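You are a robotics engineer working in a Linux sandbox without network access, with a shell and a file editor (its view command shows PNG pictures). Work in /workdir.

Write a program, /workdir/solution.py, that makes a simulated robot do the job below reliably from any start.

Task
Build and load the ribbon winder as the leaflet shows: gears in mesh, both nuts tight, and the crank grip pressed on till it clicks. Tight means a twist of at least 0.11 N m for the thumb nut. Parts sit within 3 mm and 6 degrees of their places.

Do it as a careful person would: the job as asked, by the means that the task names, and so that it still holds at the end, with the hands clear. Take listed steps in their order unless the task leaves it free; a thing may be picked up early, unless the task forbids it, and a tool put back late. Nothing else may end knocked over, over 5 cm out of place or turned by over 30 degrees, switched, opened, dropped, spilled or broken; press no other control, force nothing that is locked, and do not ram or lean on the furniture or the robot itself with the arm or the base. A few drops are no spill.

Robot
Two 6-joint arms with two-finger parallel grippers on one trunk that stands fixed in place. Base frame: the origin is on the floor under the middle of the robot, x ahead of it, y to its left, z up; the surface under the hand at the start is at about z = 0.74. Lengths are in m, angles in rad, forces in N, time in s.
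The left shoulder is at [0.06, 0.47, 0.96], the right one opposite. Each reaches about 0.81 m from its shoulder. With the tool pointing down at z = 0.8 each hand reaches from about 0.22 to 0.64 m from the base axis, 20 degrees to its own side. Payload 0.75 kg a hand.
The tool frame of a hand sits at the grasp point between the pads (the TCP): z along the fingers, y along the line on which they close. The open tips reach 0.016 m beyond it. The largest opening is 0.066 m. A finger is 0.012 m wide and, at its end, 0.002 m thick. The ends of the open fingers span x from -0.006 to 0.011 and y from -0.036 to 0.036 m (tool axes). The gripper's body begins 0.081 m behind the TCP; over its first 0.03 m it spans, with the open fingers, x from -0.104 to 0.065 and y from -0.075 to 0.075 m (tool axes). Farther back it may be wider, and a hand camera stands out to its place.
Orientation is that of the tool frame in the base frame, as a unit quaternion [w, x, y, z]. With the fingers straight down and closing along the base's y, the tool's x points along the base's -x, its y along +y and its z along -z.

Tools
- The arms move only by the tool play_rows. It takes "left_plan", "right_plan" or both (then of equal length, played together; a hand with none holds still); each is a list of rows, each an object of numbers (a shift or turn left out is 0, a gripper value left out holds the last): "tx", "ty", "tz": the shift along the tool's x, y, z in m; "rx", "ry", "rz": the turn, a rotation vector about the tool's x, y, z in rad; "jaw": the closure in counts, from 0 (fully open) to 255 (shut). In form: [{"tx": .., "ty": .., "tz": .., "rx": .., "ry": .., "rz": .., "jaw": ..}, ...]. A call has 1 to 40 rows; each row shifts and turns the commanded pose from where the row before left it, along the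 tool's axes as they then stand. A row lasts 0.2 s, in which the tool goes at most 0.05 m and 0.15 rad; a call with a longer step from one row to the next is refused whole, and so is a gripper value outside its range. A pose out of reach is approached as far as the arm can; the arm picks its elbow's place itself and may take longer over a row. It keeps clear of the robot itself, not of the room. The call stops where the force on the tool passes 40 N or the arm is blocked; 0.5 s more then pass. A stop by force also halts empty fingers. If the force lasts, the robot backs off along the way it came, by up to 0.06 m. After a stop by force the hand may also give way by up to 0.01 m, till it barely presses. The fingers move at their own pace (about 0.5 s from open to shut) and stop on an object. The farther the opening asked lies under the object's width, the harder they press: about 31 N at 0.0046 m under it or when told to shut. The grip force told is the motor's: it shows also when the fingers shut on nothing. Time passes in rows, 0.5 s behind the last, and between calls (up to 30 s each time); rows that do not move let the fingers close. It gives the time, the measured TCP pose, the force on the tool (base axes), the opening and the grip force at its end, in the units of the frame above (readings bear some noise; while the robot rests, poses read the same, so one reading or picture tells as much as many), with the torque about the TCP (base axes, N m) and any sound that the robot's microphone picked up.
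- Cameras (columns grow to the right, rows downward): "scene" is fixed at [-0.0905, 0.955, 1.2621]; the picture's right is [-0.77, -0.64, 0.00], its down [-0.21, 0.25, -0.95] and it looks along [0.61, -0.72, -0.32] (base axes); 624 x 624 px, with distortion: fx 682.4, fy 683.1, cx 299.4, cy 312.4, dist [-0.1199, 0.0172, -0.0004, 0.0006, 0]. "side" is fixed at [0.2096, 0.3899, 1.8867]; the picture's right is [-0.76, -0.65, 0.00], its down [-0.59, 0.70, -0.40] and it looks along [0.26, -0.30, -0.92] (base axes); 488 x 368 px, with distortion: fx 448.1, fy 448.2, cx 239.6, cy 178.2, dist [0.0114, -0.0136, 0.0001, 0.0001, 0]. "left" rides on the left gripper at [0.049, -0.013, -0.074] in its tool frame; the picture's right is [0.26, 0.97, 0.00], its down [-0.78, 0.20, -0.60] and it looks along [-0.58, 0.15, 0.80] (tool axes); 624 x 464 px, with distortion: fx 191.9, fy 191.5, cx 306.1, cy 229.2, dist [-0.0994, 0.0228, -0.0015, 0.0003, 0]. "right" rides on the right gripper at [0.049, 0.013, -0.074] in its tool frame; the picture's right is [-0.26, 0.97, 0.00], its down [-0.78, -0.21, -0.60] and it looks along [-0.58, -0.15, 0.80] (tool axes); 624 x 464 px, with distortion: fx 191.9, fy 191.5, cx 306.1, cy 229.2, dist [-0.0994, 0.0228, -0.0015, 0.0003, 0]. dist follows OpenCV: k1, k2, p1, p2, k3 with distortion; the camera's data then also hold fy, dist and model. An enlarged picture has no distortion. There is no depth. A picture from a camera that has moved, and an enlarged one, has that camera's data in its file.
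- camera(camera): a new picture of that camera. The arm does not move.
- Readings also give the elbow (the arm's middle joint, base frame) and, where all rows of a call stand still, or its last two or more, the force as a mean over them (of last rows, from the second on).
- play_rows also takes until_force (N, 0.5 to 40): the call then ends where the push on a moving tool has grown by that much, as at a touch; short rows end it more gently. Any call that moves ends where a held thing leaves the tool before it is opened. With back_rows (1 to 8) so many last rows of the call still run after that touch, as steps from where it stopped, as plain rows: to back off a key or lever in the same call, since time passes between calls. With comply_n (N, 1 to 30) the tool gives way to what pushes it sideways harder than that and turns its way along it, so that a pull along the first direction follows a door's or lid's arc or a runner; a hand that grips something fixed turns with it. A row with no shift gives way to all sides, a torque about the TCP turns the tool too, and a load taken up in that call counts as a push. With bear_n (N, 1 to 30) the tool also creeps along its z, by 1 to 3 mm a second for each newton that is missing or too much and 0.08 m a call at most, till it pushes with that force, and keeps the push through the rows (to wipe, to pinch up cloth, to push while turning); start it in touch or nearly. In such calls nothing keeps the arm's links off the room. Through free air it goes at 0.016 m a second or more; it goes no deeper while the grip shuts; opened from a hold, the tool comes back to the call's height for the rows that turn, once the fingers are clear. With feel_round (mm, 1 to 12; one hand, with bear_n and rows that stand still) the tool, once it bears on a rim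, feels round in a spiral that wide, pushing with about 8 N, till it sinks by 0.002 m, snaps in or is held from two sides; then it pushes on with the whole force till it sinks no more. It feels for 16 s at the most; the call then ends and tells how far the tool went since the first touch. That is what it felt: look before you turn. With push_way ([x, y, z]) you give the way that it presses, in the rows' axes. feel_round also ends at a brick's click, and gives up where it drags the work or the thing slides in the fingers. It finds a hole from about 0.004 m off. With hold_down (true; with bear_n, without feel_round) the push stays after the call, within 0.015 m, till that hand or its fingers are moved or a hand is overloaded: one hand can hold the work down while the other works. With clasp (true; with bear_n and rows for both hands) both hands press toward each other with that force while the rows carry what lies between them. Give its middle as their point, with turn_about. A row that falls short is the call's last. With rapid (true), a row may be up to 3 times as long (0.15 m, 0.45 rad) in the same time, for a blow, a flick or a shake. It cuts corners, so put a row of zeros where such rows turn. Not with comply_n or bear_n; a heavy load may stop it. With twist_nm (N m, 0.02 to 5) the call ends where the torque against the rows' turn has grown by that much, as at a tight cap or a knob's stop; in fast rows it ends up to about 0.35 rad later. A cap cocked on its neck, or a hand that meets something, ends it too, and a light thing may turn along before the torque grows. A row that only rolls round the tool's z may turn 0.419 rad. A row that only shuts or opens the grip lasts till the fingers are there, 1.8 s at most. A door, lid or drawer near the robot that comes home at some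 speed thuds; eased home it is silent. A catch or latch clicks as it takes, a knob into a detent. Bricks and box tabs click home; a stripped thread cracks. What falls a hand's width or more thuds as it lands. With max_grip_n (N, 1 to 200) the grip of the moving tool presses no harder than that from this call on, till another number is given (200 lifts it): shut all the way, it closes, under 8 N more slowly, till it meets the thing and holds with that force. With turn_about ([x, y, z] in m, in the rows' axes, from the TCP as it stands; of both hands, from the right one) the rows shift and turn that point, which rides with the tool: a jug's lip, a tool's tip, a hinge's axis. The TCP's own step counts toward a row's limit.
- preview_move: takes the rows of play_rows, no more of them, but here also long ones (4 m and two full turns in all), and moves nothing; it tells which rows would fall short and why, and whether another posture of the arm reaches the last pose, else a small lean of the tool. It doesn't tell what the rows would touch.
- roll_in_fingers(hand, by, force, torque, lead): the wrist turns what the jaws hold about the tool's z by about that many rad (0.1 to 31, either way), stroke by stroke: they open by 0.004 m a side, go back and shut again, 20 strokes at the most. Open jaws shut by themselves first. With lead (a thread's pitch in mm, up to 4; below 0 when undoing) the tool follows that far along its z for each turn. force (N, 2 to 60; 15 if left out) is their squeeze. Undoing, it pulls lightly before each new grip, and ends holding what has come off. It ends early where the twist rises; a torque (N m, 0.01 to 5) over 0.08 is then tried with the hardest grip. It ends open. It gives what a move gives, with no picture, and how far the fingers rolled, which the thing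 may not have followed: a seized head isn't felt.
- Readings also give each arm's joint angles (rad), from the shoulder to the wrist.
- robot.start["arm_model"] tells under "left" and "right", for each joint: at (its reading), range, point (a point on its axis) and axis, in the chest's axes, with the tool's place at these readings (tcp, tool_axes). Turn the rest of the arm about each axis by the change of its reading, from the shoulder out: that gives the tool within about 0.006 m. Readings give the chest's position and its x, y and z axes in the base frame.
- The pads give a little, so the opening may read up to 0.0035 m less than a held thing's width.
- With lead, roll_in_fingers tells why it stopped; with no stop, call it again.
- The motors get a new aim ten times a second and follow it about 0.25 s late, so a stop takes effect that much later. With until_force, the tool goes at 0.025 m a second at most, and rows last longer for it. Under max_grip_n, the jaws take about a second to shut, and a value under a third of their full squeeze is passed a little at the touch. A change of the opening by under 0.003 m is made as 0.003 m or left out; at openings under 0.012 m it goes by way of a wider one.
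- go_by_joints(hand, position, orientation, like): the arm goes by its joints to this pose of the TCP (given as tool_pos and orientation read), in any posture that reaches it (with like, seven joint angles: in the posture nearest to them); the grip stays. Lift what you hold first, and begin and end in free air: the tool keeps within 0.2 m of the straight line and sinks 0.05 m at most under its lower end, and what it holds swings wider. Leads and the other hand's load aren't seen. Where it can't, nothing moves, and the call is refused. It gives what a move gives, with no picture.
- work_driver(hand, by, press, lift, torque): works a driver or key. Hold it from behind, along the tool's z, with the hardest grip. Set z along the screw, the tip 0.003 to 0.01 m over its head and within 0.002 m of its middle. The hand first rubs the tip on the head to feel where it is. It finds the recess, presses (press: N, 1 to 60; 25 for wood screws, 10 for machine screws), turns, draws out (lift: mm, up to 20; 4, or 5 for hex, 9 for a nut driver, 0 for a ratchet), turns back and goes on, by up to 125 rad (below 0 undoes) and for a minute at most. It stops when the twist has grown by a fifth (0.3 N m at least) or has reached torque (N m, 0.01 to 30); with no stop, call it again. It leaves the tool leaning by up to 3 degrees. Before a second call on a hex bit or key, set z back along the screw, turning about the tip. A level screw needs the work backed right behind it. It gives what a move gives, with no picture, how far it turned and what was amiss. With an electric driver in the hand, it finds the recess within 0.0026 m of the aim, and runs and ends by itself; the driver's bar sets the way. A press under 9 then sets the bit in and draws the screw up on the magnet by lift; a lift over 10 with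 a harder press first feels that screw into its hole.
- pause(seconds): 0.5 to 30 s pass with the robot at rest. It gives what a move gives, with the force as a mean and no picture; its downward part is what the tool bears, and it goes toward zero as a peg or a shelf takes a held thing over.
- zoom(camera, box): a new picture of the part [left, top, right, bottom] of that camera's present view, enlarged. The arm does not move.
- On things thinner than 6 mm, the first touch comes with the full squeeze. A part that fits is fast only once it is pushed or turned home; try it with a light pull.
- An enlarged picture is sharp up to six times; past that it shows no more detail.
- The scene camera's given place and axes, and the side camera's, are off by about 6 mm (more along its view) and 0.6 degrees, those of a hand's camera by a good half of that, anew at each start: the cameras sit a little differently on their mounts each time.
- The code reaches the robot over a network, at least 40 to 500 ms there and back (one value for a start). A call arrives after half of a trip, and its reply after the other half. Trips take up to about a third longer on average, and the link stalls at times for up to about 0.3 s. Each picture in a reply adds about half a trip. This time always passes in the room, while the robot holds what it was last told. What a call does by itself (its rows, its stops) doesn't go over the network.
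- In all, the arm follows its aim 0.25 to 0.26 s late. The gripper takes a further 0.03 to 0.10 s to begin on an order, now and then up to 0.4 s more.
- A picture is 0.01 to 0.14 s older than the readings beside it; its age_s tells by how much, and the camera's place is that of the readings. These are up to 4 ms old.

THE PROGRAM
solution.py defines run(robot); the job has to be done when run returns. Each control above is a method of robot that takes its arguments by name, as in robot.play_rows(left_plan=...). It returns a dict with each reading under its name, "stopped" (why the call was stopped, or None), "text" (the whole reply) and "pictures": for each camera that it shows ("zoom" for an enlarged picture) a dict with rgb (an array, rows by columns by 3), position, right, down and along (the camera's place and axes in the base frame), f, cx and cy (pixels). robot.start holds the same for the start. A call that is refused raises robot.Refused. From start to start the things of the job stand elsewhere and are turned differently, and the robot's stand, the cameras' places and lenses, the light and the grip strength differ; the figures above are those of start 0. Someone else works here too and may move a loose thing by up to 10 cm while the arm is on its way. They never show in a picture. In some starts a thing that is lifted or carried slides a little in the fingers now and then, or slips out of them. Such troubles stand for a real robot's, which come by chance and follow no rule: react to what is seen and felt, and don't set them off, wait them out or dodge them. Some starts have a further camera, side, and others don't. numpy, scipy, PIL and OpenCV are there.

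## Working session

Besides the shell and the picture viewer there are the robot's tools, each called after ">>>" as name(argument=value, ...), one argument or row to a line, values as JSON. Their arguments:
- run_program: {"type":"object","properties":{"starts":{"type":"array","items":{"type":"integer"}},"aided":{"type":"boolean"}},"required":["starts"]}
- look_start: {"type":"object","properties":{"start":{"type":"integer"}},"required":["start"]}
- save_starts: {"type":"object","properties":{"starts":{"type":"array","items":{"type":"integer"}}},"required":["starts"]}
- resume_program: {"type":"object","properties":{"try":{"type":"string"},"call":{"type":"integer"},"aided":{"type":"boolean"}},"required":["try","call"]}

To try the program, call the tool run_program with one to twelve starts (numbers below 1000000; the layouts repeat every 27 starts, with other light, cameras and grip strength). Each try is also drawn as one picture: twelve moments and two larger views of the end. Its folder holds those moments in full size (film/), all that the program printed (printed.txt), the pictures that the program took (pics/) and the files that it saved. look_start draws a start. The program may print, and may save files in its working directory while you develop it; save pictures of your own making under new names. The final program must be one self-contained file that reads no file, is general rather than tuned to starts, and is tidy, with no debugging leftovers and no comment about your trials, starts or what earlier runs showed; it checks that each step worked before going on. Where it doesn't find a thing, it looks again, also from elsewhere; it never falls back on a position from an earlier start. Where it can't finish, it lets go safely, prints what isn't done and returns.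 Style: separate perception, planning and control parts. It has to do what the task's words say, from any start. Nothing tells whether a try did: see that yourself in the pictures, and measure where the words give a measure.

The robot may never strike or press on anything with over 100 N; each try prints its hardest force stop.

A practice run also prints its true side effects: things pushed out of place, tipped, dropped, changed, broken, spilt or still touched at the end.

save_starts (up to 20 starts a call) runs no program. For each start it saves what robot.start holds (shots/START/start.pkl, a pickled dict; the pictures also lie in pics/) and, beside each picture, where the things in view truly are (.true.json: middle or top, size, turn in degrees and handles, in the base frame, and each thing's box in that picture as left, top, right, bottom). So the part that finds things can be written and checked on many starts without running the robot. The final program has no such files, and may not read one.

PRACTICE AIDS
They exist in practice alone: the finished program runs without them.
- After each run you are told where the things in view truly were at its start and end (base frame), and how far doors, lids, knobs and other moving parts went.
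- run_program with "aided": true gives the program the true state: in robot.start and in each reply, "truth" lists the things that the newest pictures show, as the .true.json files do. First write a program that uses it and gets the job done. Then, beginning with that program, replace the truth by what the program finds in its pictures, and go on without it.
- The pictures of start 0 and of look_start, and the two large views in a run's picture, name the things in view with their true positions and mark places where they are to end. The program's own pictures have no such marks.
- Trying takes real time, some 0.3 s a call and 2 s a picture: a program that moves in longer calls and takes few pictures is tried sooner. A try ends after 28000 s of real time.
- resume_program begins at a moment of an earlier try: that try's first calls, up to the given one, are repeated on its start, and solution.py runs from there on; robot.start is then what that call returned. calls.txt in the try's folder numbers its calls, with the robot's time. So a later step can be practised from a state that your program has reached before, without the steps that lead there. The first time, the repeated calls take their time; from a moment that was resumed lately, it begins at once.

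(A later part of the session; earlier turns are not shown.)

```bash
cd /workdir; cat src/20_shapes.py src/25_scene.py src/30_view.py
```

```text
# ======================================================================================
# Models of the things
# ======================================================================================

class Shape:
    """A thing made of upright cylinders, with the edges that it shows. Given in millimetres.

    solids: (radius, bottom, top, x, y); rims: (radius, height, x, y); paths: polylines.
    """

    def __init__(self, solids=(), rims=(), paths=(), step=1.5):
        self.solids = np.array([(*solid, 0, 0)[:5] for solid in solids], float).reshape(-1, 5) * MM
        self.step = step * MM
        points, tangents = [], []
        for radius, height, x, y in ((*rim, 0, 0)[:4] for rim in rims):
            ring = circle(int(np.clip(2 * np.pi * radius / step, 14, 56)))
            points.append((ring * radius + [x, y, height]) * MM)
            tangents.append(np.cross(UP, ring))
        for path in paths:
            for start, end in itertools.pairwise(np.array(path, float) * MM):
                line, along = self.segment(start, end)
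                points.append(line)
                tangents.append(along)
        self.points, self.tangents = np.vstack(points), np.vstack(tangents)

    def skin(self):
        """Points all over the solids' surface."""
        rings = []
        for radius, bottom, top, x, y in self.solids:
            section = [(radius, z) for z in np.arange(bottom, top, 2 * MM)]
            section += [(r, z) for r in np.arange(radius, 0, -1.2 * MM) for z in (bottom, top)]
            rings += [circle(int(r / MM * 5) + 3) * r + [x, y, z] for r, z in section]
        return np.vstack(rings)

    def joined(self, shape, pose):
        """This shape with another, upright one standing in it."""
        whole = Shape.__new__(Shape)
        solids = shape.solids.copy()
        solids[:, 1:3] += pose[2, 3]
        solids[:, 3:] = solids[:, 3:] @ pose[:2, :2].T + pose[:2, 3]
        whole.step, whole.solids = self.step, np.vstack([self.solids, solids])
        whole.points = np.vstack([self.points, apply(pose, shape.points)])
        whole.tangents = np.vstack([self.tangents, shape.tangents @ pose[:3, :3].T])
        return whole

    def segment(self, start, end):
        count = max(1, round(norm(end - start) / self.step))
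        shares = (np.arange(count)[:, None] + 0.5) / count
        return start + (end - start) * shares, np.tile(unit(end - start), (count, 1))

    def outline(self, eye):
        """Pieces of the curved sides' outline as seen from the eye."""
        for radius, bottom, top, x, y in self.solids:
            toward = eye[:2] - (x, y)
            if top - bottom > 4 * MM and norm(toward) > 1.5 * radius:
                for angle in bearing(toward) + np.array([1, -1]) * np.arccos(radius / norm(toward)):
                    foot = np.array([x + radius * np.cos(angle), y + radius * np.sin(angle), 0])
                    yield self.segment(foot + (bottom + MM) * UP, foot + (top - MM) * UP)

    def edges(self, eye):
        """Points and tangents of the edges that show from the eye, all in the shape's own frame."""
        pieces = [(self.points, self.tangents), *self.outline(eye)]
        points, tangents = (np.vstack(column) for column in zip(*pieces))
        shown = ~self.hides(points, eye, -0.15 * MM)
        return points[shown], tangents[shown]

    def hides(self, points, eye, margin):
        """Which of the points a solid, grown by the margin, hides from the eye."""
        radius, bottom, top = self.solids[:, :3].T
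        way = (eye - points)[:, None]
        start = points[:, None, :2] - self.solids[:, 3:]
        a = np.sum(way[..., :2] ** 2, -1) + 1e-12
        b = np.sum(way[..., :2] * start, -1)
        root = np.sqrt(np.maximum(b * b - a * (np.sum(start ** 2, -1) - (radius + margin) ** 2), 0))
        levels = np.array([bottom - margin - points[:, 2:], top + margin - points[:, 2:]]) / (way[..., 2] + 1e-12)
        enter = np.maximum(np.maximum((-b - root) / a, levels.min(0)), 0)
        leave = np.minimum(np.minimum((-b + root) / a, levels.max(0)), 1)
        return (enter < leave).any(1)


class Lathe(Shape):
    """A smoothly turned thing, given by (radius, height) along its profile."""

    def __init__(self, profile, rims):
        super().__init__([(min(a[0], b[0]), a[1], b[1]) for a, b in itertools.pairwise(profile)], rims)
        lengths = np.r_[0, np.cumsum(norm(np.diff(profile, axis=0)))]
        self.profile = interpolate.PchipInterpolator(lengths, np.array(profile) * MM)
        self.stations = np.arange(0.7, lengths[-1], 1.2)

    def outline(self, eye):
        (radius, height), (widening, rise) = self.profile(self.stations).T, self.profile(self.stations, 1).T
        cosine = (radius + widening / rise * (eye[2] - height)) / (norm(eye[:2]) + 1e-9)
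        keep = abs(cosine) < 1
        for sign in (1, -1):
            angle = bearing(eye) + sign * np.arccos(np.clip(cosine, -1, 1))
            points = np.c_[radius * np.cos(angle), radius * np.sin(angle), height]
            normals = np.c_[rise * np.cos(angle), rise * np.sin(angle), -widening]
            yield points[keep], unit(np.cross(normals, eye - points))[keep]


def circle(count):
    angles = np.linspace(0, 2 * np.pi, count, endpoint=False)
    return np.c_[np.cos(angles), np.sin(angles), 0 * angles]


def rectangle(length, width, height):
    return [(x * length / 2, y * width / 2, height) for x, y in ((-1, -1), (1, -1), (1, 1), (-1, 1), (-1, -1))]


BOARD_SIZE = (259.3, 229.3, 14)
PLATE_SIZE = (223.9, 98.9, 9.6)
BOARD = Shape(paths=[rectangle(*BOARD_SIZE)], step=10)
PLATE = Shape(paths=[rectangle(*PLATE_SIZE)], step=8)


CRANK_X, IDLER_X, SPINDLE_X, SUPPLY_X = 72.4, 24.4, -6.1, -77.0
BASE = Shape(
    solids=[(7, 9.6, 13, x) for x in (CRANK_X, IDLER_X, SPINDLE_X)]
    + [(3, 13, 37.5, CRANK_X), (2.5, 37.5, 46.5, CRANK_X), (3, 13, 30, IDLER_X), (3, 13, 76.5, SPINDLE_X),
       (2.5, 76.5, 85, SPINDLE_X), (9, 9.6, 35, SUPPLY_X), (26, 35, 38, SUPPLY_X), (4.5, 38, 69, SUPPLY_X),
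       (2.5, 9.6, 69, -40.5, -38)],
    rims=[(7, 13, x) for x in (CRANK_X, IDLER_X, SPINDLE_X)] + [(26, 38, SUPPLY_X), (26, 35, SUPPLY_X)],
    paths=[rectangle(*PLATE_SIZE)], step=3.5)
PIN_X = 22.0
LARGE_GEAR = Shape(solids=[(32, 2, 6), (26.4, 0, 8), (11, 8, 23.9), (4.6, 8, 10, PIN_X), (3, 10, 22, PIN_X)],
                   rims=[(26.4, 8), (11, 8), (11, 23.9), (3.25, 24)])
HUB = Shape(solids=[(11, 8, 23.9)], rims=[(11, 23.9)])
PIN = Shape(solids=[(4.6, 8, 10), (3, 10, 22)], rims=[(4.6, 8), (4.6, 10), (3, 10), (3, 21), (2.2, 22)], step=1)
SMALL_GEAR = Shape(solids=[(19.6, 2, 6), (14.4, 0, 8), (8, 8, 17.9)], rims=[(14.4, 8), (8, 8), (8, 17.9), (3.25, 18)])
SPINDLE = Shape(solids=[(14.5, 2, 6), (7, 0, 22), (28.5, 22, 25), (4.95, 25, 63)],
                rims=[(28.5, 22), (28.5, 25), (4.95, 25), (4.95, 62.2), (3.25, 63)])
CORE = Shape(solids=[(20.3, 0, 25)], rims=[(20.3, 0), (20.3, 25), (6.1, 25)])
FLANGE = Shape(solids=[(28.6, 0, 3), (11, 3, 12)], rims=[(28.6, 0), (28.6, 3), (11, 3), (11, 12), (5.35, 12)])
ROLL = Shape(solids=[(28.5, 0, 25)], rims=[(28.5, 0.3), (28.5, 25), (6, 25)])
NUT = Shape(solids=[(7, 0, 4), (12.25, 4, 13)], rims=[(7, 0), (12.25, 4.2), (12.25, 12.9), (2.8, 13)])
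GRIP = Lathe(profile=[(6.45, 0), (6.45, 10), (6.25, 17), (6, 24), (6.3, 32), (7.4, 40), (7.35, 45), (6.2, 48.4), (4.2, 49.8)],
             rims=[(6.3, 0), (6.45, 10), (4.2, 49.8)])


@dataclass(eq=False)
class Part:
    """A loose part of the kit and its place on the base. Sizes in millimetres."""
    name: str
    shape: Shape
    colour: str
    blob: tuple        # radius of its patch of colour, and the patch's height over the ground
    pinch: tuple       # width and height at which the fingers take it
    post: tuple        # the x of its post on the base, the post's top and the part's seat
    pose: np.ndarray = None
    mounted: bool = False

    @property
    def middle(self):
        return UP * self.shape.solids[:, 2].max() / 2

    @property
    def centre(self):
        return apply(self.pose, self.middle)

    @property
    def radius(self):
        return norm(self.shape.skin - self.middle).max()


def make_kit():
    """The parts in the leaflet's order."""
    return [Part("large gear", LARGE_GEAR, "white", (28, 9), (22, 17), (CRANK_X, 46.5, 13)),
            Part("small gear", SMALL_GEAR, "yellow", (17, 9), (16, 14), (IDLER_X, 30, 13)),
            Part("geared spindle", SPINDLE, "black", (27, 24), (10, 46), (SPINDLE_X, 85, 13)),
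            Part("empty core", CORE, "white", (19, 24), (40.6, 15), (SPINDLE_X, 85, 38)),
            Part("top flange", FLANGE, "blue", (27, 4), (22, 9), (SPINDLE_X, 85, 63)),
            Part("spindle nut", NUT, "yellow", (11, 9), (24.5, 9), (SPINDLE_X, 85, 76.5)),
            Part("crank nut", NUT, "yellow", (11, 9), (24.5, 9), (CRANK_X, 46.5, 37.5)),
            Part("crank grip", GRIP, "red", (12, 8), (14, 36), (CRANK_X, 35, 23)),
            Part("supply roll", ROLL, "red", (28, 22), (57, 15), (SUPPLY_X, 69, 38))]

MAP_AREA = ((0.0, 0.92), (-0.8, 0.8))
SEARCH_AREA = ((0.17, 0.8), (-0.62, 0.58))
NEAR_EDGE = 0.19
MAP_STEP = 1.5 * MM
MAP_CORNER = np.array(MAP_AREA)[:, 0]


def ground_grid(height, step, area):
    xs, ys = (np.arange(low, high, step) for low, high in area)
    return np.dstack([*np.meshgrid(xs, ys, indexing="ij"), np.full((len(xs), len(ys)), height)])


def disc(radius, step):
    return cv2.getStructuringElement(cv2.MORPH_ELLIPSE, (2 * round(radius / step) + 1,) * 2)


class Relief:
    """The height of what stands on the table, at each place."""

    def __init__(self, table):
        self.heights = np.full(np.int32(np.ptp(MAP_AREA, axis=1) / MAP_STEP), table, np.float32)

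    def cells(self, points):
        cells = np.clip(np.rint((points[..., :2] - MAP_CORNER) / MAP_STEP), 0, np.array(self.heights.shape) - 1)
        return cells[..., 0].astype(int), cells[..., 1].astype(int)

    def add_slab(self, pose, size):
        corners = apply(pose, np.array(rectangle(*size)[:4]) * MM)
        cv2.fillConvexPoly(self.heights, np.int32(self.cells(corners))[::-1].T.copy(), float(corners[:, 2].mean()))

    def add_points(self, points):
        np.maximum.at(self.heights, self.cells(points), points[:, 2])

    def under(self, points):
        return self.heights[self.cells(points)]

    def resting(self, shape, pose):
        """The pose, let down or lifted till the shape rests on the relief."""
        points = apply(pose, shape.skin)
        return raised(pose, np.percentile(self.under(points) - points[:, 2], 99))


class Scene:
    """What is known of the things on the table."""

    def __init__(self, boards, base):
        self.boards, self.base = boards, base
        self.table = boards[0][2, 3]
        self.parts = make_kit()

    def holds(self, points):
        """Which points lie in the kit's part of the table, short of the leaflet and the other goods."""
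        xs, ys = np.array([board[:2, 3] for board in self.boards]).T
        return ((points[..., 0] > NEAR_EDGE + 0.02) & (points[..., 0] < xs.max() + 0.135)
                & (points[..., 1] > ys.min() - 0.27) & (points[..., 1] < ys.max() + 0.25))

    def bodies(self, without=()):
        """Shape and pose of the base and of each part whose place is known."""
        return [(BASE, self.base)] + [(part.shape, part.pose) for part in self.parts
                                      if part.pose is not None and part not in without]

    def ground(self):
        relief = Relief(self.table)
        relief.add_slab(self.base, PLATE_SIZE)
        for board in self.boards:
            relief.add_slab(board, BOARD_SIZE)
        return relief

    def relief(self, without=()):
        relief = self.ground()
        for shape, pose in self.bodies(without):
            relief.add_points(apply(pose, shape.skin))
        return relief

    def move_base(self, pose):
        for part in self.parts:
            if part.mounted:
                part.pose = pose @ inv(self.base) @ part.pose
        self.base = pose

# ======================================================================================
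# Perception: pictures and edges
# ======================================================================================

class View:
    """A picture from a hand's camera, with the readings of the moment."""

    def __init__(self, picture, model, reply):
        self.model, self.reply = model, reply
        self.gap = reply[model.side + "_finger_gap"]
        self.image = cv2.GaussianBlur(picture["rgb"].astype(np.float32), (0, 0), 0.6)
        self.size = np.array(self.image.shape[1::-1])
        self.focal = np.array([picture["f"], picture.get("fy", picture["f"])])
        self.centre = np.array([picture["cx"], picture["cy"]]) - 0.5
        self.distortion = np.array(picture.get("dist", np.zeros(5)), float)
        self.finger_depth = None
        self.update()

    def update(self):
        """Takes over the arm's present calibration."""
        self.tool = self.model.true_pose(self.reply)
        self.pose = self.tool @ self.model.mount
        self.eye = self.pose[:3, 3]

    def project(self, points):
        local = (points - self.eye) @ self.pose[:3, :3]
        flat = local[..., :2] / np.maximum(local[..., 2:], np.maximum(1e-4, norm(local)[..., None] / 3))
        x, y = flat[..., 0], flat[..., 1]
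        k1, k2, p1, p2, k3 = self.distortion
        r2 = x * x + y * y
        gain = 1 + r2 * (k1 + r2 * (k2 + r2 * k3))
        return np.stack([x * gain + 2 * p1 * x * y + p2 * (r2 + 2 * x * x),
                         y * gain + 2 * p2 * x * y + p1 * (r2 + 2 * y * y)], -1) * self.focal + self.centre

    def rays(self, pixels):
        """Unit rays through the pixels, in the camera's axes."""
        flat = ((pixels - self.centre) / self.focal).reshape(-1, 1, 2)
        flat = cv2.undistortPointsIter(flat, np.eye(3), self.distortion, None, None, (3, 12, 1e-5))[:, 0]
        return unit(np.c_[flat, np.ones(len(flat))]).reshape(*pixels.shape[:-1], 3)

    def sample(self, pixels, image=None, mode=cv2.INTER_LINEAR):
        image = self.image if image is None else image
        grid = pixels.reshape(len(pixels), -1, 2).astype(np.float32)
        values = cv2.remap(image, grid, None, mode, borderMode=cv2.BORDER_REPLICATE)
        return values.reshape(pixels.shape[:-1] + image.shape[2:])

    def clear(self, pixels, distance):
        """Which pixels lie in the picture with no finger nearer than the distance."""
        if self.finger_depth is None:
            mount = self.model.mount
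            grid = np.dstack(np.meshgrid(*(np.arange(0.0, size + 2, 3) for size in self.size)))
            rays = self.rays(grid) @ mount[:3, :3].T
            depth = np.min([hull.entry(mount[:3, 3], rays, 0.5 * MM) for hull in finger_hulls(self.gap)], 0)
            depth[rays[..., 2] < -0.05] = 0
            self.finger_depth = cv2.erode(np.minimum(depth, 9).astype(np.float32), np.ones((3, 3)))
        inside = np.all((pixels > 2) & (pixels < self.size - 3), -1)
        return inside & (self.sample(pixels / 3, self.finger_depth, cv2.INTER_NEAREST) > distance)

    def sees(self, points):
        return self.clear(self.project(points), norm(points - self.eye))

    def tints(self):
        """Per pixel: the logarithms of green over red and of blue over red, and the brightness."""
        logs = np.log(self.image + 4)
        return np.dstack([logs[..., 1:] - logs[..., :1] - self.model.tint, self.image.max(2)]).astype(np.float32)

    def paint(self, colour):
        """A picture of how much each pixel has of a part's colour."""
        green, blue, bright = self.tints().transpose(2, 0, 1)
        return {"red": lambda: ramp(green, -0.5, -0.8),
                "yellow": lambda: ramp(green - blue, 0.45, 0.9) * ramp(green, -0.6, -0.45),
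                "blue": lambda: ramp(blue - green, 0.2, 0.4) * ramp(blue, 0.4, 0.7),
                "white": lambda: 2 * np.log(self.image[..., 2] + 20),
                "black": lambda: -np.log(bright + 10)}[colour]()

    def uncovered(self, bodies):
        """A picture that is zero where the bodies show, and one elsewhere."""
        mask = np.ones(self.image.shape[:2], np.float32)
        for shape, pose in bodies:
            for radius, bottom, top, x, y in shape.solids:
                rims = np.vstack([circle(16) * (radius + 1.5 * MM) + [x, y, z] for z in (bottom, top + MM)])
                if (apply(inv(self.pose) @ pose, rims)[:, 2] > 0).all():
                    cv2.fillConvexPoly(mask, cv2.convexHull(np.int32(self.project(apply(pose, rims)))), 0)
        return mask

    def gradients(self):
        soft = cv2.GaussianBlur(np.sqrt(self.image), (0, 0), np.clip(self.focal[0] / 400, 0.6, 2.5))
        return [cv2.Sobel(soft, cv2.CV_32F, *order, scale=np.clip(self.focal[0] / 400, 1, 2.5))
                for order in ((1, 0), (0, 1))]


@dataclass
class Matches:
    """Edge points of a model against the edges found beside them in one picture."""
    rows: np.ndarray       # pixels that each point moves across its edge, per twist of the model
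    misses: np.ndarray     # pixels from each point to the edge found
    weights: np.ndarray    # zero where no edge was found
    pixels: np.ndarray

    def normal_equations(self, tolerance):
        weights = self.weights / (1 + (self.misses / tolerance) ** 2) / tolerance ** 2
        return self.rows.T @ (self.rows * weights[:, None]), self.rows.T @ (weights * self.misses)

    def support(self, tolerance):
        """How many of the points lie on an edge."""
        return np.sum(self.weights * np.exp(-0.5 * (self.misses / tolerance) ** 2))


def shown_edges(view, shape, pose, others=(), behind_fingers=True):
    """The model's edge points that the view shows: places, pixels and edge normals in the picture."""
    points, tangents = shape.edges(apply(inv(pose), view.eye))
    points, tangents = apply(pose, points), tangents @ pose[:3, :3].T
    pixels = view.project(points)
    along = view.project(points + 0.1 * MM * tangents) - pixels
    keep = np.ones(len(points), bool)
    if behind_fingers and len(points):
        keep = view.clear(pixels, norm(points - view.eye) + 3 * MM)
    for other, place in others:
        keep &= ~other.hides(apply(inv(place), points), apply(inv(place), view.eye), 0.7 * MM)
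    return points[keep], pixels[keep], unit(along[keep] @ [[0, 1], [-1, 0]])


def match_edges(view, shape, pose, reach, others=(), region=None, behind_fingers=True):
    """Looks across each shown edge point, so many pixels either way, for the best edge.

    With a region (a picture of values from 0 to 1) only its border counts.
    """
    points, pixels, normals = shown_edges(view, shape, pose, others, behind_fingers)
    if not len(points):
        return Matches(np.zeros((0, 6)), np.zeros(0), np.zeros(0), pixels)
    step = 0.5 if reach < 8 else 1.0
    offsets = np.arange(-reach - 2, reach + 2.01, step)
    line = pixels[:, None] + normals[:, None] * offsets[:, None]
    colours = view.sample(line)
    strength = norm(ndimage.gaussian_filter1d(colours, 0.6 / step, 1, order=1, mode="nearest")) / step
    contrast = strength / (2 * np.sqrt(colours.mean(2) + 8))
    merit = np.sqrt(contrast) * np.exp(-0.5 * (offsets / (0.7 * reach)) ** 2)
    merit[:, 1:-1] *= (strength[:, 1:-1] >= strength[:, :-2]) & (strength[:, 1:-1] >= strength[:, 2:])
    merit[:, abs(offsets) > reach] = 0
    if behind_fingers:
        merit *= view.clear(line, norm(points - view.eye)[:, None] + 3 * MM)
    if region is not None:
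        drop = view.sample(line - 2 * normals[:, None], region) - view.sample(line + 2 * normals[:, None], region)
        merit *= drop ** 2 * (drop > 0.3)
    index, best = np.arange(len(points)), np.clip(merit.argmax(1), 1, len(offsets) - 2)
    before, peak, after = (strength[index, best + side] for side in (-1, 0, 1))
    misses = offsets[best] + step * np.clip((after - before) / (2 * (2 * peak - before - after) + 1e-6), -1, 1)
    weights = (merit[index, best] > 0) * np.clip((contrast[index, best] - 0.1) / 0.4, 0, 1)
    moved = view.project(points[:, None] + 0.1 * MM * np.eye(3)) - pixels[:, None]
    slopes = np.einsum("nij,nj->ni", moved, normals) / (0.1 * MM)
    return Matches(np.c_[np.cross(points - pose[:3, 3], slopes), slopes], misses, weights, pixels)
```

```bash
cd /workdir; cat src/35_calib.py src/40_fit.py
```

```text
# ======================================================================================
# Perception: calibration of the arms on the fingers, the two boards and the base plate
# ======================================================================================

TABLE_GUESS = 0.74
WORK_AREA = ((0.2, 0.76), (-0.58, 0.52))
WOOD_TINT = np.array([-0.15, -0.41])
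ERROR_SPREAD = np.r_[np.array([1, 1, 1, 3, 3, 5]) * DEG, [0.35 * DEG] * 3, np.array([4, 3, 6]) * MM]
READING_SPREAD = np.r_[[0.05 * DEG] * 3, [0.25 * MM] * 3]


def balance_white(model, views):
    """Finds the camera's colour cast from the wood, which fills most of the work area."""
    grid = ground_grid(TABLE_GUESS, 0.01, ((0.24, 0.42), (-0.5, 0.5)))
    model.tint = np.zeros(2)
    wood = np.vstack([view.sample(view.project(grid), view.tints())[view.sees(grid)] for view in views])
    unclipped = wood[:, 2] <= max(245, np.percentile(wood[:, 2], 20))
    model.tint = np.median(wood[unclipped, :2], 0) - WOOD_TINT


def surface_regions(view):
    """Pictures of how much each pixel looks like the grey boards and like the teal plate."""
    green, blue, bright = view.tints().transpose(2, 0, 1)
    teal = ramp(green, 0.15, 0.3) * ramp(blue - green, 0.3, 0.2)
    return {BOARD: ramp(blue, -0.26, -0.14) * ramp(green, 0.25, 0.12) * ramp(bright, 55, 80), PLATE: teal}


def finger_outline(gap):
    paths = []
    for sign in (1, -1):
        tip, near, far = (finger_ridges(back, gap, sign) / MM for back in (0, 0.022, 0.03))
        trim = np.array([0.6, 0, 0])
        paths += [path[::sign] for path in ([near[2], tip[2]], [tip[1] - trim, tip[0] + trim], [tip[0], far[0]])]
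    return Shape(paths=paths, step=1.0)


def mount_rows(view, point):
    """The twist about the point that the camera gets from each error of its mount."""
    axes = view.tool[:3, :3]
    return np.block([[axes, np.zeros((3, 3))], [np.cross(axes.T, point - view.eye).T, axes]])


def finger_equations(view, reach):
    """Normal equations for the camera's mount, from the outline of the open fingers."""
    bright = view.image.max(2)
    _, labels = cv2.connectedComponents((bright > 0.6 * np.median(bright[:40])).astype(np.uint8), connectivity=4)
    fingers = (labels != 1 + np.bincount(labels[:40].ravel())[1:].argmax()).astype(np.float32)
    matches = match_edges(view, finger_outline(view.gap), view.tool, reach, region=fingers, behind_fingers=False)
    matrix, vector = matches.normal_equations(max(0.4, reach / 4))
    rows = -mount_rows(view, view.tool[:3, 3])
    return rows.T @ matrix @ rows, rows.T @ vector, matches.support(1.0) / len(matches.misses)


def calibrate_mount(view):
    """Fits the camera's mount to a picture of the open fingers; True if it fits."""
    prior = np.diag(ERROR_SPREAD[6:] ** -2)
    for reach in (60, 50, 40, 25, 15, 8, 5, 3, 3, 3):
        matrix, vector, share = finger_equations(view, reach)
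        view.model.errors[6:] += np.linalg.solve(matrix + prior, vector - prior @ view.model.errors[6:])
        view.update()
    return share > 0.7


def guess_slab(views, regions, shape, size, yaws, side=0):
    """The rough pose of a board or of the plate, from where the views show its colour."""
    step = 0.005
    grid = ground_grid(TABLE_GUESS + size[2] * MM, step, WORK_AREA)
    votes, total = np.zeros((2,) + grid.shape[:2])
    for view, region in zip(views, regions):
        weight = view.sees(grid) / norm(grid - view.eye) ** 3
        votes += weight * view.sample(view.project(grid), region[shape])
        total += weight
    evidence = ((2 * votes - total) / (total + 1e-6)).astype(np.float32)
    offsets = ground_grid(0, step, ((-0.2, 0.2 + step / 2),) * 2)
    best = []
    for yaw in yaws:
        inside = np.all(abs(offsets @ rz(yaw))[..., :2] < np.array(size[:2]) * MM / 2, -1)
        score = cv2.filter2D(evidence, -1, inside.astype(np.float32), borderType=cv2.BORDER_CONSTANT) / inside.sum()
        score[grid[..., 1] * side < 0] = -1
        best.append((score.max(), yaw, *grid.reshape(-1, 3)[score.argmax(), :2]))
    _, yaw, x, y = max(best)
    return frame(rz(yaw), (x, y, TABLE_GUESS))


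def loosened(matrix, vector, spread):
    """Normal equations of a twist that is itself uncertain by the spread."""
    gain = np.linalg.inv(np.eye(6) + matrix * spread ** 2)
    return gain @ matrix, gain @ vector


def calibrate_arms(models, finger_views, views):
    """Fits both arms' errors and the poses of the boards and the plate to the survey.

    Gives these poses (gear board, spool board, plate), each with its origin on the table.
    """
    regions = [surface_regions(view) for view in views]
    shapes = (BOARD, BOARD, PLATE)
    poses = [guess_slab(views, regions, BOARD, BOARD_SIZE, np.arange(-24, 25, 4) * DEG, side) for side in (-1, 1)]
    poses.append(guess_slab(views, regions, PLATE, PLATE_SIZE, np.arange(0, 180, 6) * DEG))
    first = {model: 12 * index for index, model in enumerate(models)}
    spread = np.r_[ERROR_SPREAD, ERROR_SPREAD, [0.5, 0.1, 0.1] * 3, 0.01]
    for reach in (30, 30, 25, 20, 15, 10, 7, 5, 3, 3, 2, 2):
        matrix = np.diag(spread ** -2.0)
        vector = -matrix @ np.r_[models[0].errors, models[1].errors, np.zeros(9), poses[0][2, 3] - TABLE_GUESS]
        for view in finger_views:
            part = slice(first[view.model] + 6, first[view.model] + 12)
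            own_matrix, own_vector, _ = finger_equations(view, 3)
            matrix[part, part] += own_matrix
            vector[part] += own_vector
        found = dict.fromkeys(models, 0)
        for (view, region), (index, pose) in itertools.product(zip(views, regions), enumerate(poses)):
            matches = match_edges(view, shapes[index], pose, reach, region=region[shapes[index]])
            found[view.model] += matches.support(0.7)
            model, origin = view.model, pose[:3, 3]
            rows = np.zeros((6, 34))
            rows[:, first[model]:first[model] + 12] = -np.c_[
                model.screws(model.read_joints(view.reply) + model.offsets, origin), mount_rows(view, origin)]
            rows[[2, 3, 4, 5], [24 + 3 * index, 25 + 3 * index, 26 + 3 * index, 33]] = 1
            own_matrix, own_vector = loosened(*matches.normal_equations(max(0.4, reach / 4)), READING_SPREAD)
            matrix += rows.T @ own_matrix @ rows
            vector += rows.T @ own_vector
        change = np.linalg.solve(matrix, vector)
        for model in models:
            model.errors += change[first[model]:first[model] + 12]
        poses = [twisted(pose, np.r_[0, 0, change[24 + 3 * index:27 + 3 * index], change[33]])
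                 for index, pose in enumerate(poses)]
        for view in finger_views + views:
            view.update()
    if min(found.values()) < 200:
        raise Trouble("the arms could not be calibrated on the boards")
    return poses


# ======================================================================================
# Perception: poses of things
# ======================================================================================

def spread_of(turn=0.0, lean=0.0, side=0.0, height=0.0):
    """How far a pose may be off, in degrees and millimetres, as a twist in base axes."""
    return np.maximum([lean * DEG, lean * DEG, turn * DEG, side * MM, side * MM, height * MM], 1e-7)


def pixels_per_metre(view, pose):
    return view.focal[0] / norm(pose[:3, 3] - view.eye)


def refine(views, shape, guess, spread, reaches=(2.5, 1.5, 1.0, 0.7, 0.5, 0.5), others=(), regions=None):
    """Fits a pose to the edges in the views, looking so many millimetres round the model each time."""
    pose = guess
    for reach in reaches:
        matrix = np.diag(spread ** -2.0)
        vector = matrix @ twist_between(pose, guess)
        for view, region in zip(views, regions or itertools.repeat(None)):
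            pixels = max(1.5, reach * MM * pixels_per_metre(view, pose))
            matches = match_edges(view, shape, pose, pixels, others, region)
            own_matrix, own_vector = matches.normal_equations(max(0.6, pixels / 3))
            matrix, vector = matrix + own_matrix / 3, vector + own_vector / 3
        pose = twisted(pose, np.linalg.solve(matrix, vector))
    return pose


def edge_count(views, shape, pose, others=()):
    """How many of the model's edge points lie on edges, and how many should."""
    found = shown = 0
    for view in views:
        pixels = max(0.6, 0.25 * MM * pixels_per_metre(view, pose))
        matches = match_edges(view, shape, pose, 3 * pixels, others)
        found, shown = found + matches.support(pixels), shown + len(matches.misses)
    return found, shown


def slide(views, shape, pose, radius, others=(), step=MM):
    """The pose moved over the table to where the most edges agree with it, and that agreement."""
    offsets = ground_grid(0, step, ((-radius, radius + step / 2),) * 2).reshape(-1, 3)
    merit = np.zeros(len(offsets))
    for view in views:
        points, _, normals = shown_edges(view, shape, pose, others)
        if len(points):
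            pixels = view.project(points + offsets[:, None])
            across = sum(view.sample(pixels, gradient) * normal[:, None]
                         for gradient, normal in zip(view.gradients, normals.T))
            merit += (np.minimum(norm(across) / 3, 1) - 0.35).sum(1)
    return shift(*offsets[merit.argmax()]) @ pose, merit.max()


def colour_spots(views, scene, part, count):
    """The likeliest places of a part's colour that no known thing accounts for, each with its strength."""
    step, (radius, height) = 0.003, np.array(part.blob) * MM
    grid = ground_grid(0, step, SEARCH_AREA)
    grid[..., 2] = scene.ground().under(grid) + height
    total, weights = np.zeros((2,) + grid.shape[:2], np.float32)
    for view in views:
        pixels, distance, paint = view.project(grid), norm(grid - view.eye), view.paint(part.colour)
        weight = view.clear(pixels, distance) * view.sample(pixels, view.uncovered(scene.bodies([part])))
        weight = weight * (view.eye[2] - grid[..., 2]).clip(0) ** 2 / distance ** 4
        total += weight * view.sample(pixels, paint)
        weights += weight
    seen = np.float32(weights > 0.5)
    mean = seen * total / (weights + 1e-9)
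    inner, outer = (disc(size, step).astype(np.float32) for size in (radius, 0.006))
    around = cv2.filter2D(mean, -1, outer) / (cv2.filter2D(seen, -1, outer) + 1e-3)
    around[cv2.filter2D(seen, -1, outer) < 3] = np.nan
    ring = [np.roll(around, cell, (0, 1)) for cell in np.rint(circle(12)[:, :2] * (radius + 0.012) / step).astype(int)]
    level = np.sort(np.nan_to_num(ring, nan=-9), 0)[-4]
    cover = cv2.filter2D(seen, -1, inner)
    strength = (cv2.filter2D(mean, -1, inner) - level * cover) / inner.sum() * (level > -9) * (cover > 0.5 * inner.sum())
    strength *= scene.holds(grid)
    spots = []
    for _ in range(count):
        best = np.unravel_index(strength.argmax(), strength.shape)
        spots.append((grid[best], strength[best]))
        strength[norm(grid[..., :2] - grid[best][:2]) < 1.5 * radius + 0.005] = 0
    return spots


def nearest_views(views, point, count):
    shown = [view for view in views if view.sees(point[None])[0]]
    return sorted(shown, key=lambda view: norm(point - view.eye) / view.focal[0])[:count]


def attitudes(leans, spacing):
    """Turns of a part that lean its axis by each of the angles to all sides; all in degrees."""
    return [rz(yaw) @ ry(lean * DEG) for lean in leans
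            for yaw in np.linspace(0, 2 * np.pi, max(1, round(360 * np.sin(lean * DEG) / spacing)), endpoint=False)]


def usual_attitudes(part):
    return attitudes([0, 89] if part.shape is GRIP else [0], 12)


def turned_to_pin(views, gear, others=()):
    """The large gear's pose, turned about its axis till the pin's edges agree with those on the gear's smooth face."""
    merits = []
    turns = [gear @ frame(rz(angle)) for angle in np.arange(0, 360, 2) * DEG]
    for pose in turns:
        merits.append(0)
        for view in views:
            points, pixels, normals = shown_edges(view, PIN, pose @ shift(PIN_X * MM, 0, 0), [(HUB, gear), *others])
            local, eye = apply(inv(gear), points), apply(inv(gear), view.eye)
            behind = norm((local + (local - eye) * (local[:, 2:] - 8 * MM) / (eye[2] - local[:, 2:]))[:, :2])
            on_face = behind < 25.5 * MM
            if on_face.any():
                across = sum(view.sample(pixels[on_face], gradient) * normal[:, None]
                             for gradient, normal in zip(view.gradients, normals[on_face].T))
                merits[-1] += (np.minimum(norm(across) / 1.5, 1) - 0.45).sum()
    return turns[np.argmax(merits)]


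def fit_part(views, scene, part, centre, radius, turns, loose=False):
    """The best resting pose of the part near the centre, and the share of its edges that are seen."""
    ground = scene.ground()
    others = [body for body in scene.bodies([part]) if norm(body[1][:3, 3] - centre) < 0.2]
    guesses = [ground.resting(part.shape, frame(turn, centre - turn @ part.middle)) for turn in turns]
    slid = sorted((slide(views, part.shape, guess, radius, others, max(MM, radius / 5)) for guess in guesses),
                  key=lambda result: -result[1])
    fits = []
    for guess, _ in slid[:8 if loose else 3]:
        guess = ground.resting(part.shape, guess)
        spread = spread_of(15, 15, 4, 4) if loose else spread_of(10, 2 if part.shape is GRIP else 0.3, 4, 1.5)
        pose = refine(views, part.shape, guess, spread, others=others)
        found, shown = edge_count(views, part.shape, pose, others)
        fits.append((found - 0.35 * shown, found / (shown + 10), pose))
    _, share, pose = max(fits, key=lambda fit: fit[0])
    return turned_to_pin(views, pose, others) if part.shape is LARGE_GEAR else pose, share


def find_part(views, scene, part):
    """Searches the views for a part; gives its rough pose, or None."""
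    best = (0.55, None)
    for spot, strength in colour_spots(views, scene, part, 4):
        near = nearest_views(views, spot, 3)
        if near and strength > 0.04:
            pose, share = fit_part(near, scene, part, spot, 0.008, usual_attitudes(part))
            best = max(best, (min(strength, 0.35) + share, pose), key=lambda found: found[0])
            if share > 0.55:
                break
    return best[1]


def read_scene(views, boards, plate):
    """The scene with the base turned the right way and with each part that the views show."""
    turned = (plate @ frame(rz(yaw)) for yaw in (0, np.pi))
    scene = Scene(boards, max(turned, key=lambda pose: edge_count(views, BASE, pose)[0]))
    for part in sorted(scene.parts, key=lambda part: -part.blob[0]):
        part.pose = find_part(views, scene, part)
    return scene

def examine(views, scene, part):
    """The part's exact pose from close pictures of its supposed place; None if it isn't there."""
    pose, share = fit_part(views, scene, part, part.centre, 0.007, usual_attitudes(part))
    if share < 0.55:
        turns = attitudes((0, 25, 50, 70, 90, 110, 180), 20 if part.shape is GRIP else 35)
        pose, share = max((pose, share), fit_part(views, scene, part, part.centre, 0.01, turns, loose=True),
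                          key=lambda fit: fit[1])
    note("examine", part.name, round(share, 2), pose)
    return pose if share > 0.45 else None


def fit_held(view, part, held):
    """The pose of a held part in the tool's frame, and the share of its edges that are seen."""
    def fitted(guess, reach):
        spread = spread_of(1, 1.5 * reach, reach, 0.7 * reach)
        pose = refine([view], part.shape, view.tool @ guess, spread, np.geomspace(reach, 0.4, 7))
        found, shown = edge_count([view], part.shape, pose)
        return inv(view.tool) @ pose, found / (shown + 10)

    first = fitted(held, 1.5)
    if first[1] > 0.55:
        return first
    down, pivot = -UP @ view.tool[:3, :3], shift(*PINCH)
    slid = [shift(*(down * drop * MM)) @ pivot @ frame(ry(turn * DEG)) @ inv(pivot) @ held
            for drop in (-3, 0, 3, 6, 10, 14) for turn in (0, -12, 12, -25, 25)]
    best = max((fitted(guess, 3) for guess in slid), key=lambda fit: fit[1])
    return best if best[1] > first[1] + 0.05 else first


def fit_base(views, scene, guess):
    """The base's pose near a guess, and the share of its edges that are seen."""
    shape, others = BASE, []
    for part in scene.parts:
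        if part.mounted and part.shape in (LARGE_GEAR, SMALL_GEAR, SPINDLE, FLANGE):
            shape = shape.joined(part.shape, inv(scene.base) @ part.pose)
        elif part.pose is not None and norm(part.centre - guess[:3, 3]) < 0.3:
            others.append((part.shape, guess @ inv(scene.base) @ part.pose if part.mounted else part.pose))
    pose = refine(views, shape, guess, spread_of(1.5, 0.3, 2.5, 1.5), np.geomspace(2.5, 0.4, 8), others)
    found, shown = edge_count(views, shape, pose, others)
    return pose, found / (shown + 10)


def find_base(views, scene):
    """Like fit_base, for a base that may have been moved or turned a good way."""
    regions = [surface_regions(view) for view in views]
    level = frame(rz(yaw_of(scene.base)), (*scene.base[:2, 3], scene.table))
    guesses = [level @ frame(rz(turn * DEG)) for turn in (0, -20, 20)]
    anywhere = guess_slab(views, regions, PLATE, PLATE_SIZE, np.arange(0, 180, 6) * DEG)
    anywhere[2, 3] = scene.table
    fits = []
    for guess in guesses + [anywhere, anywhere @ frame(rz(np.pi))]:
        guess = refine(views, PLATE, guess, spread_of(20, 0, 30, 0), np.geomspace(25, 1.5, 9),
                       regions=[region[PLATE] for region in regions])
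        fits.append(fit_base(views, scene, guess))
    return max(fits, key=lambda fit: fit[1])
```

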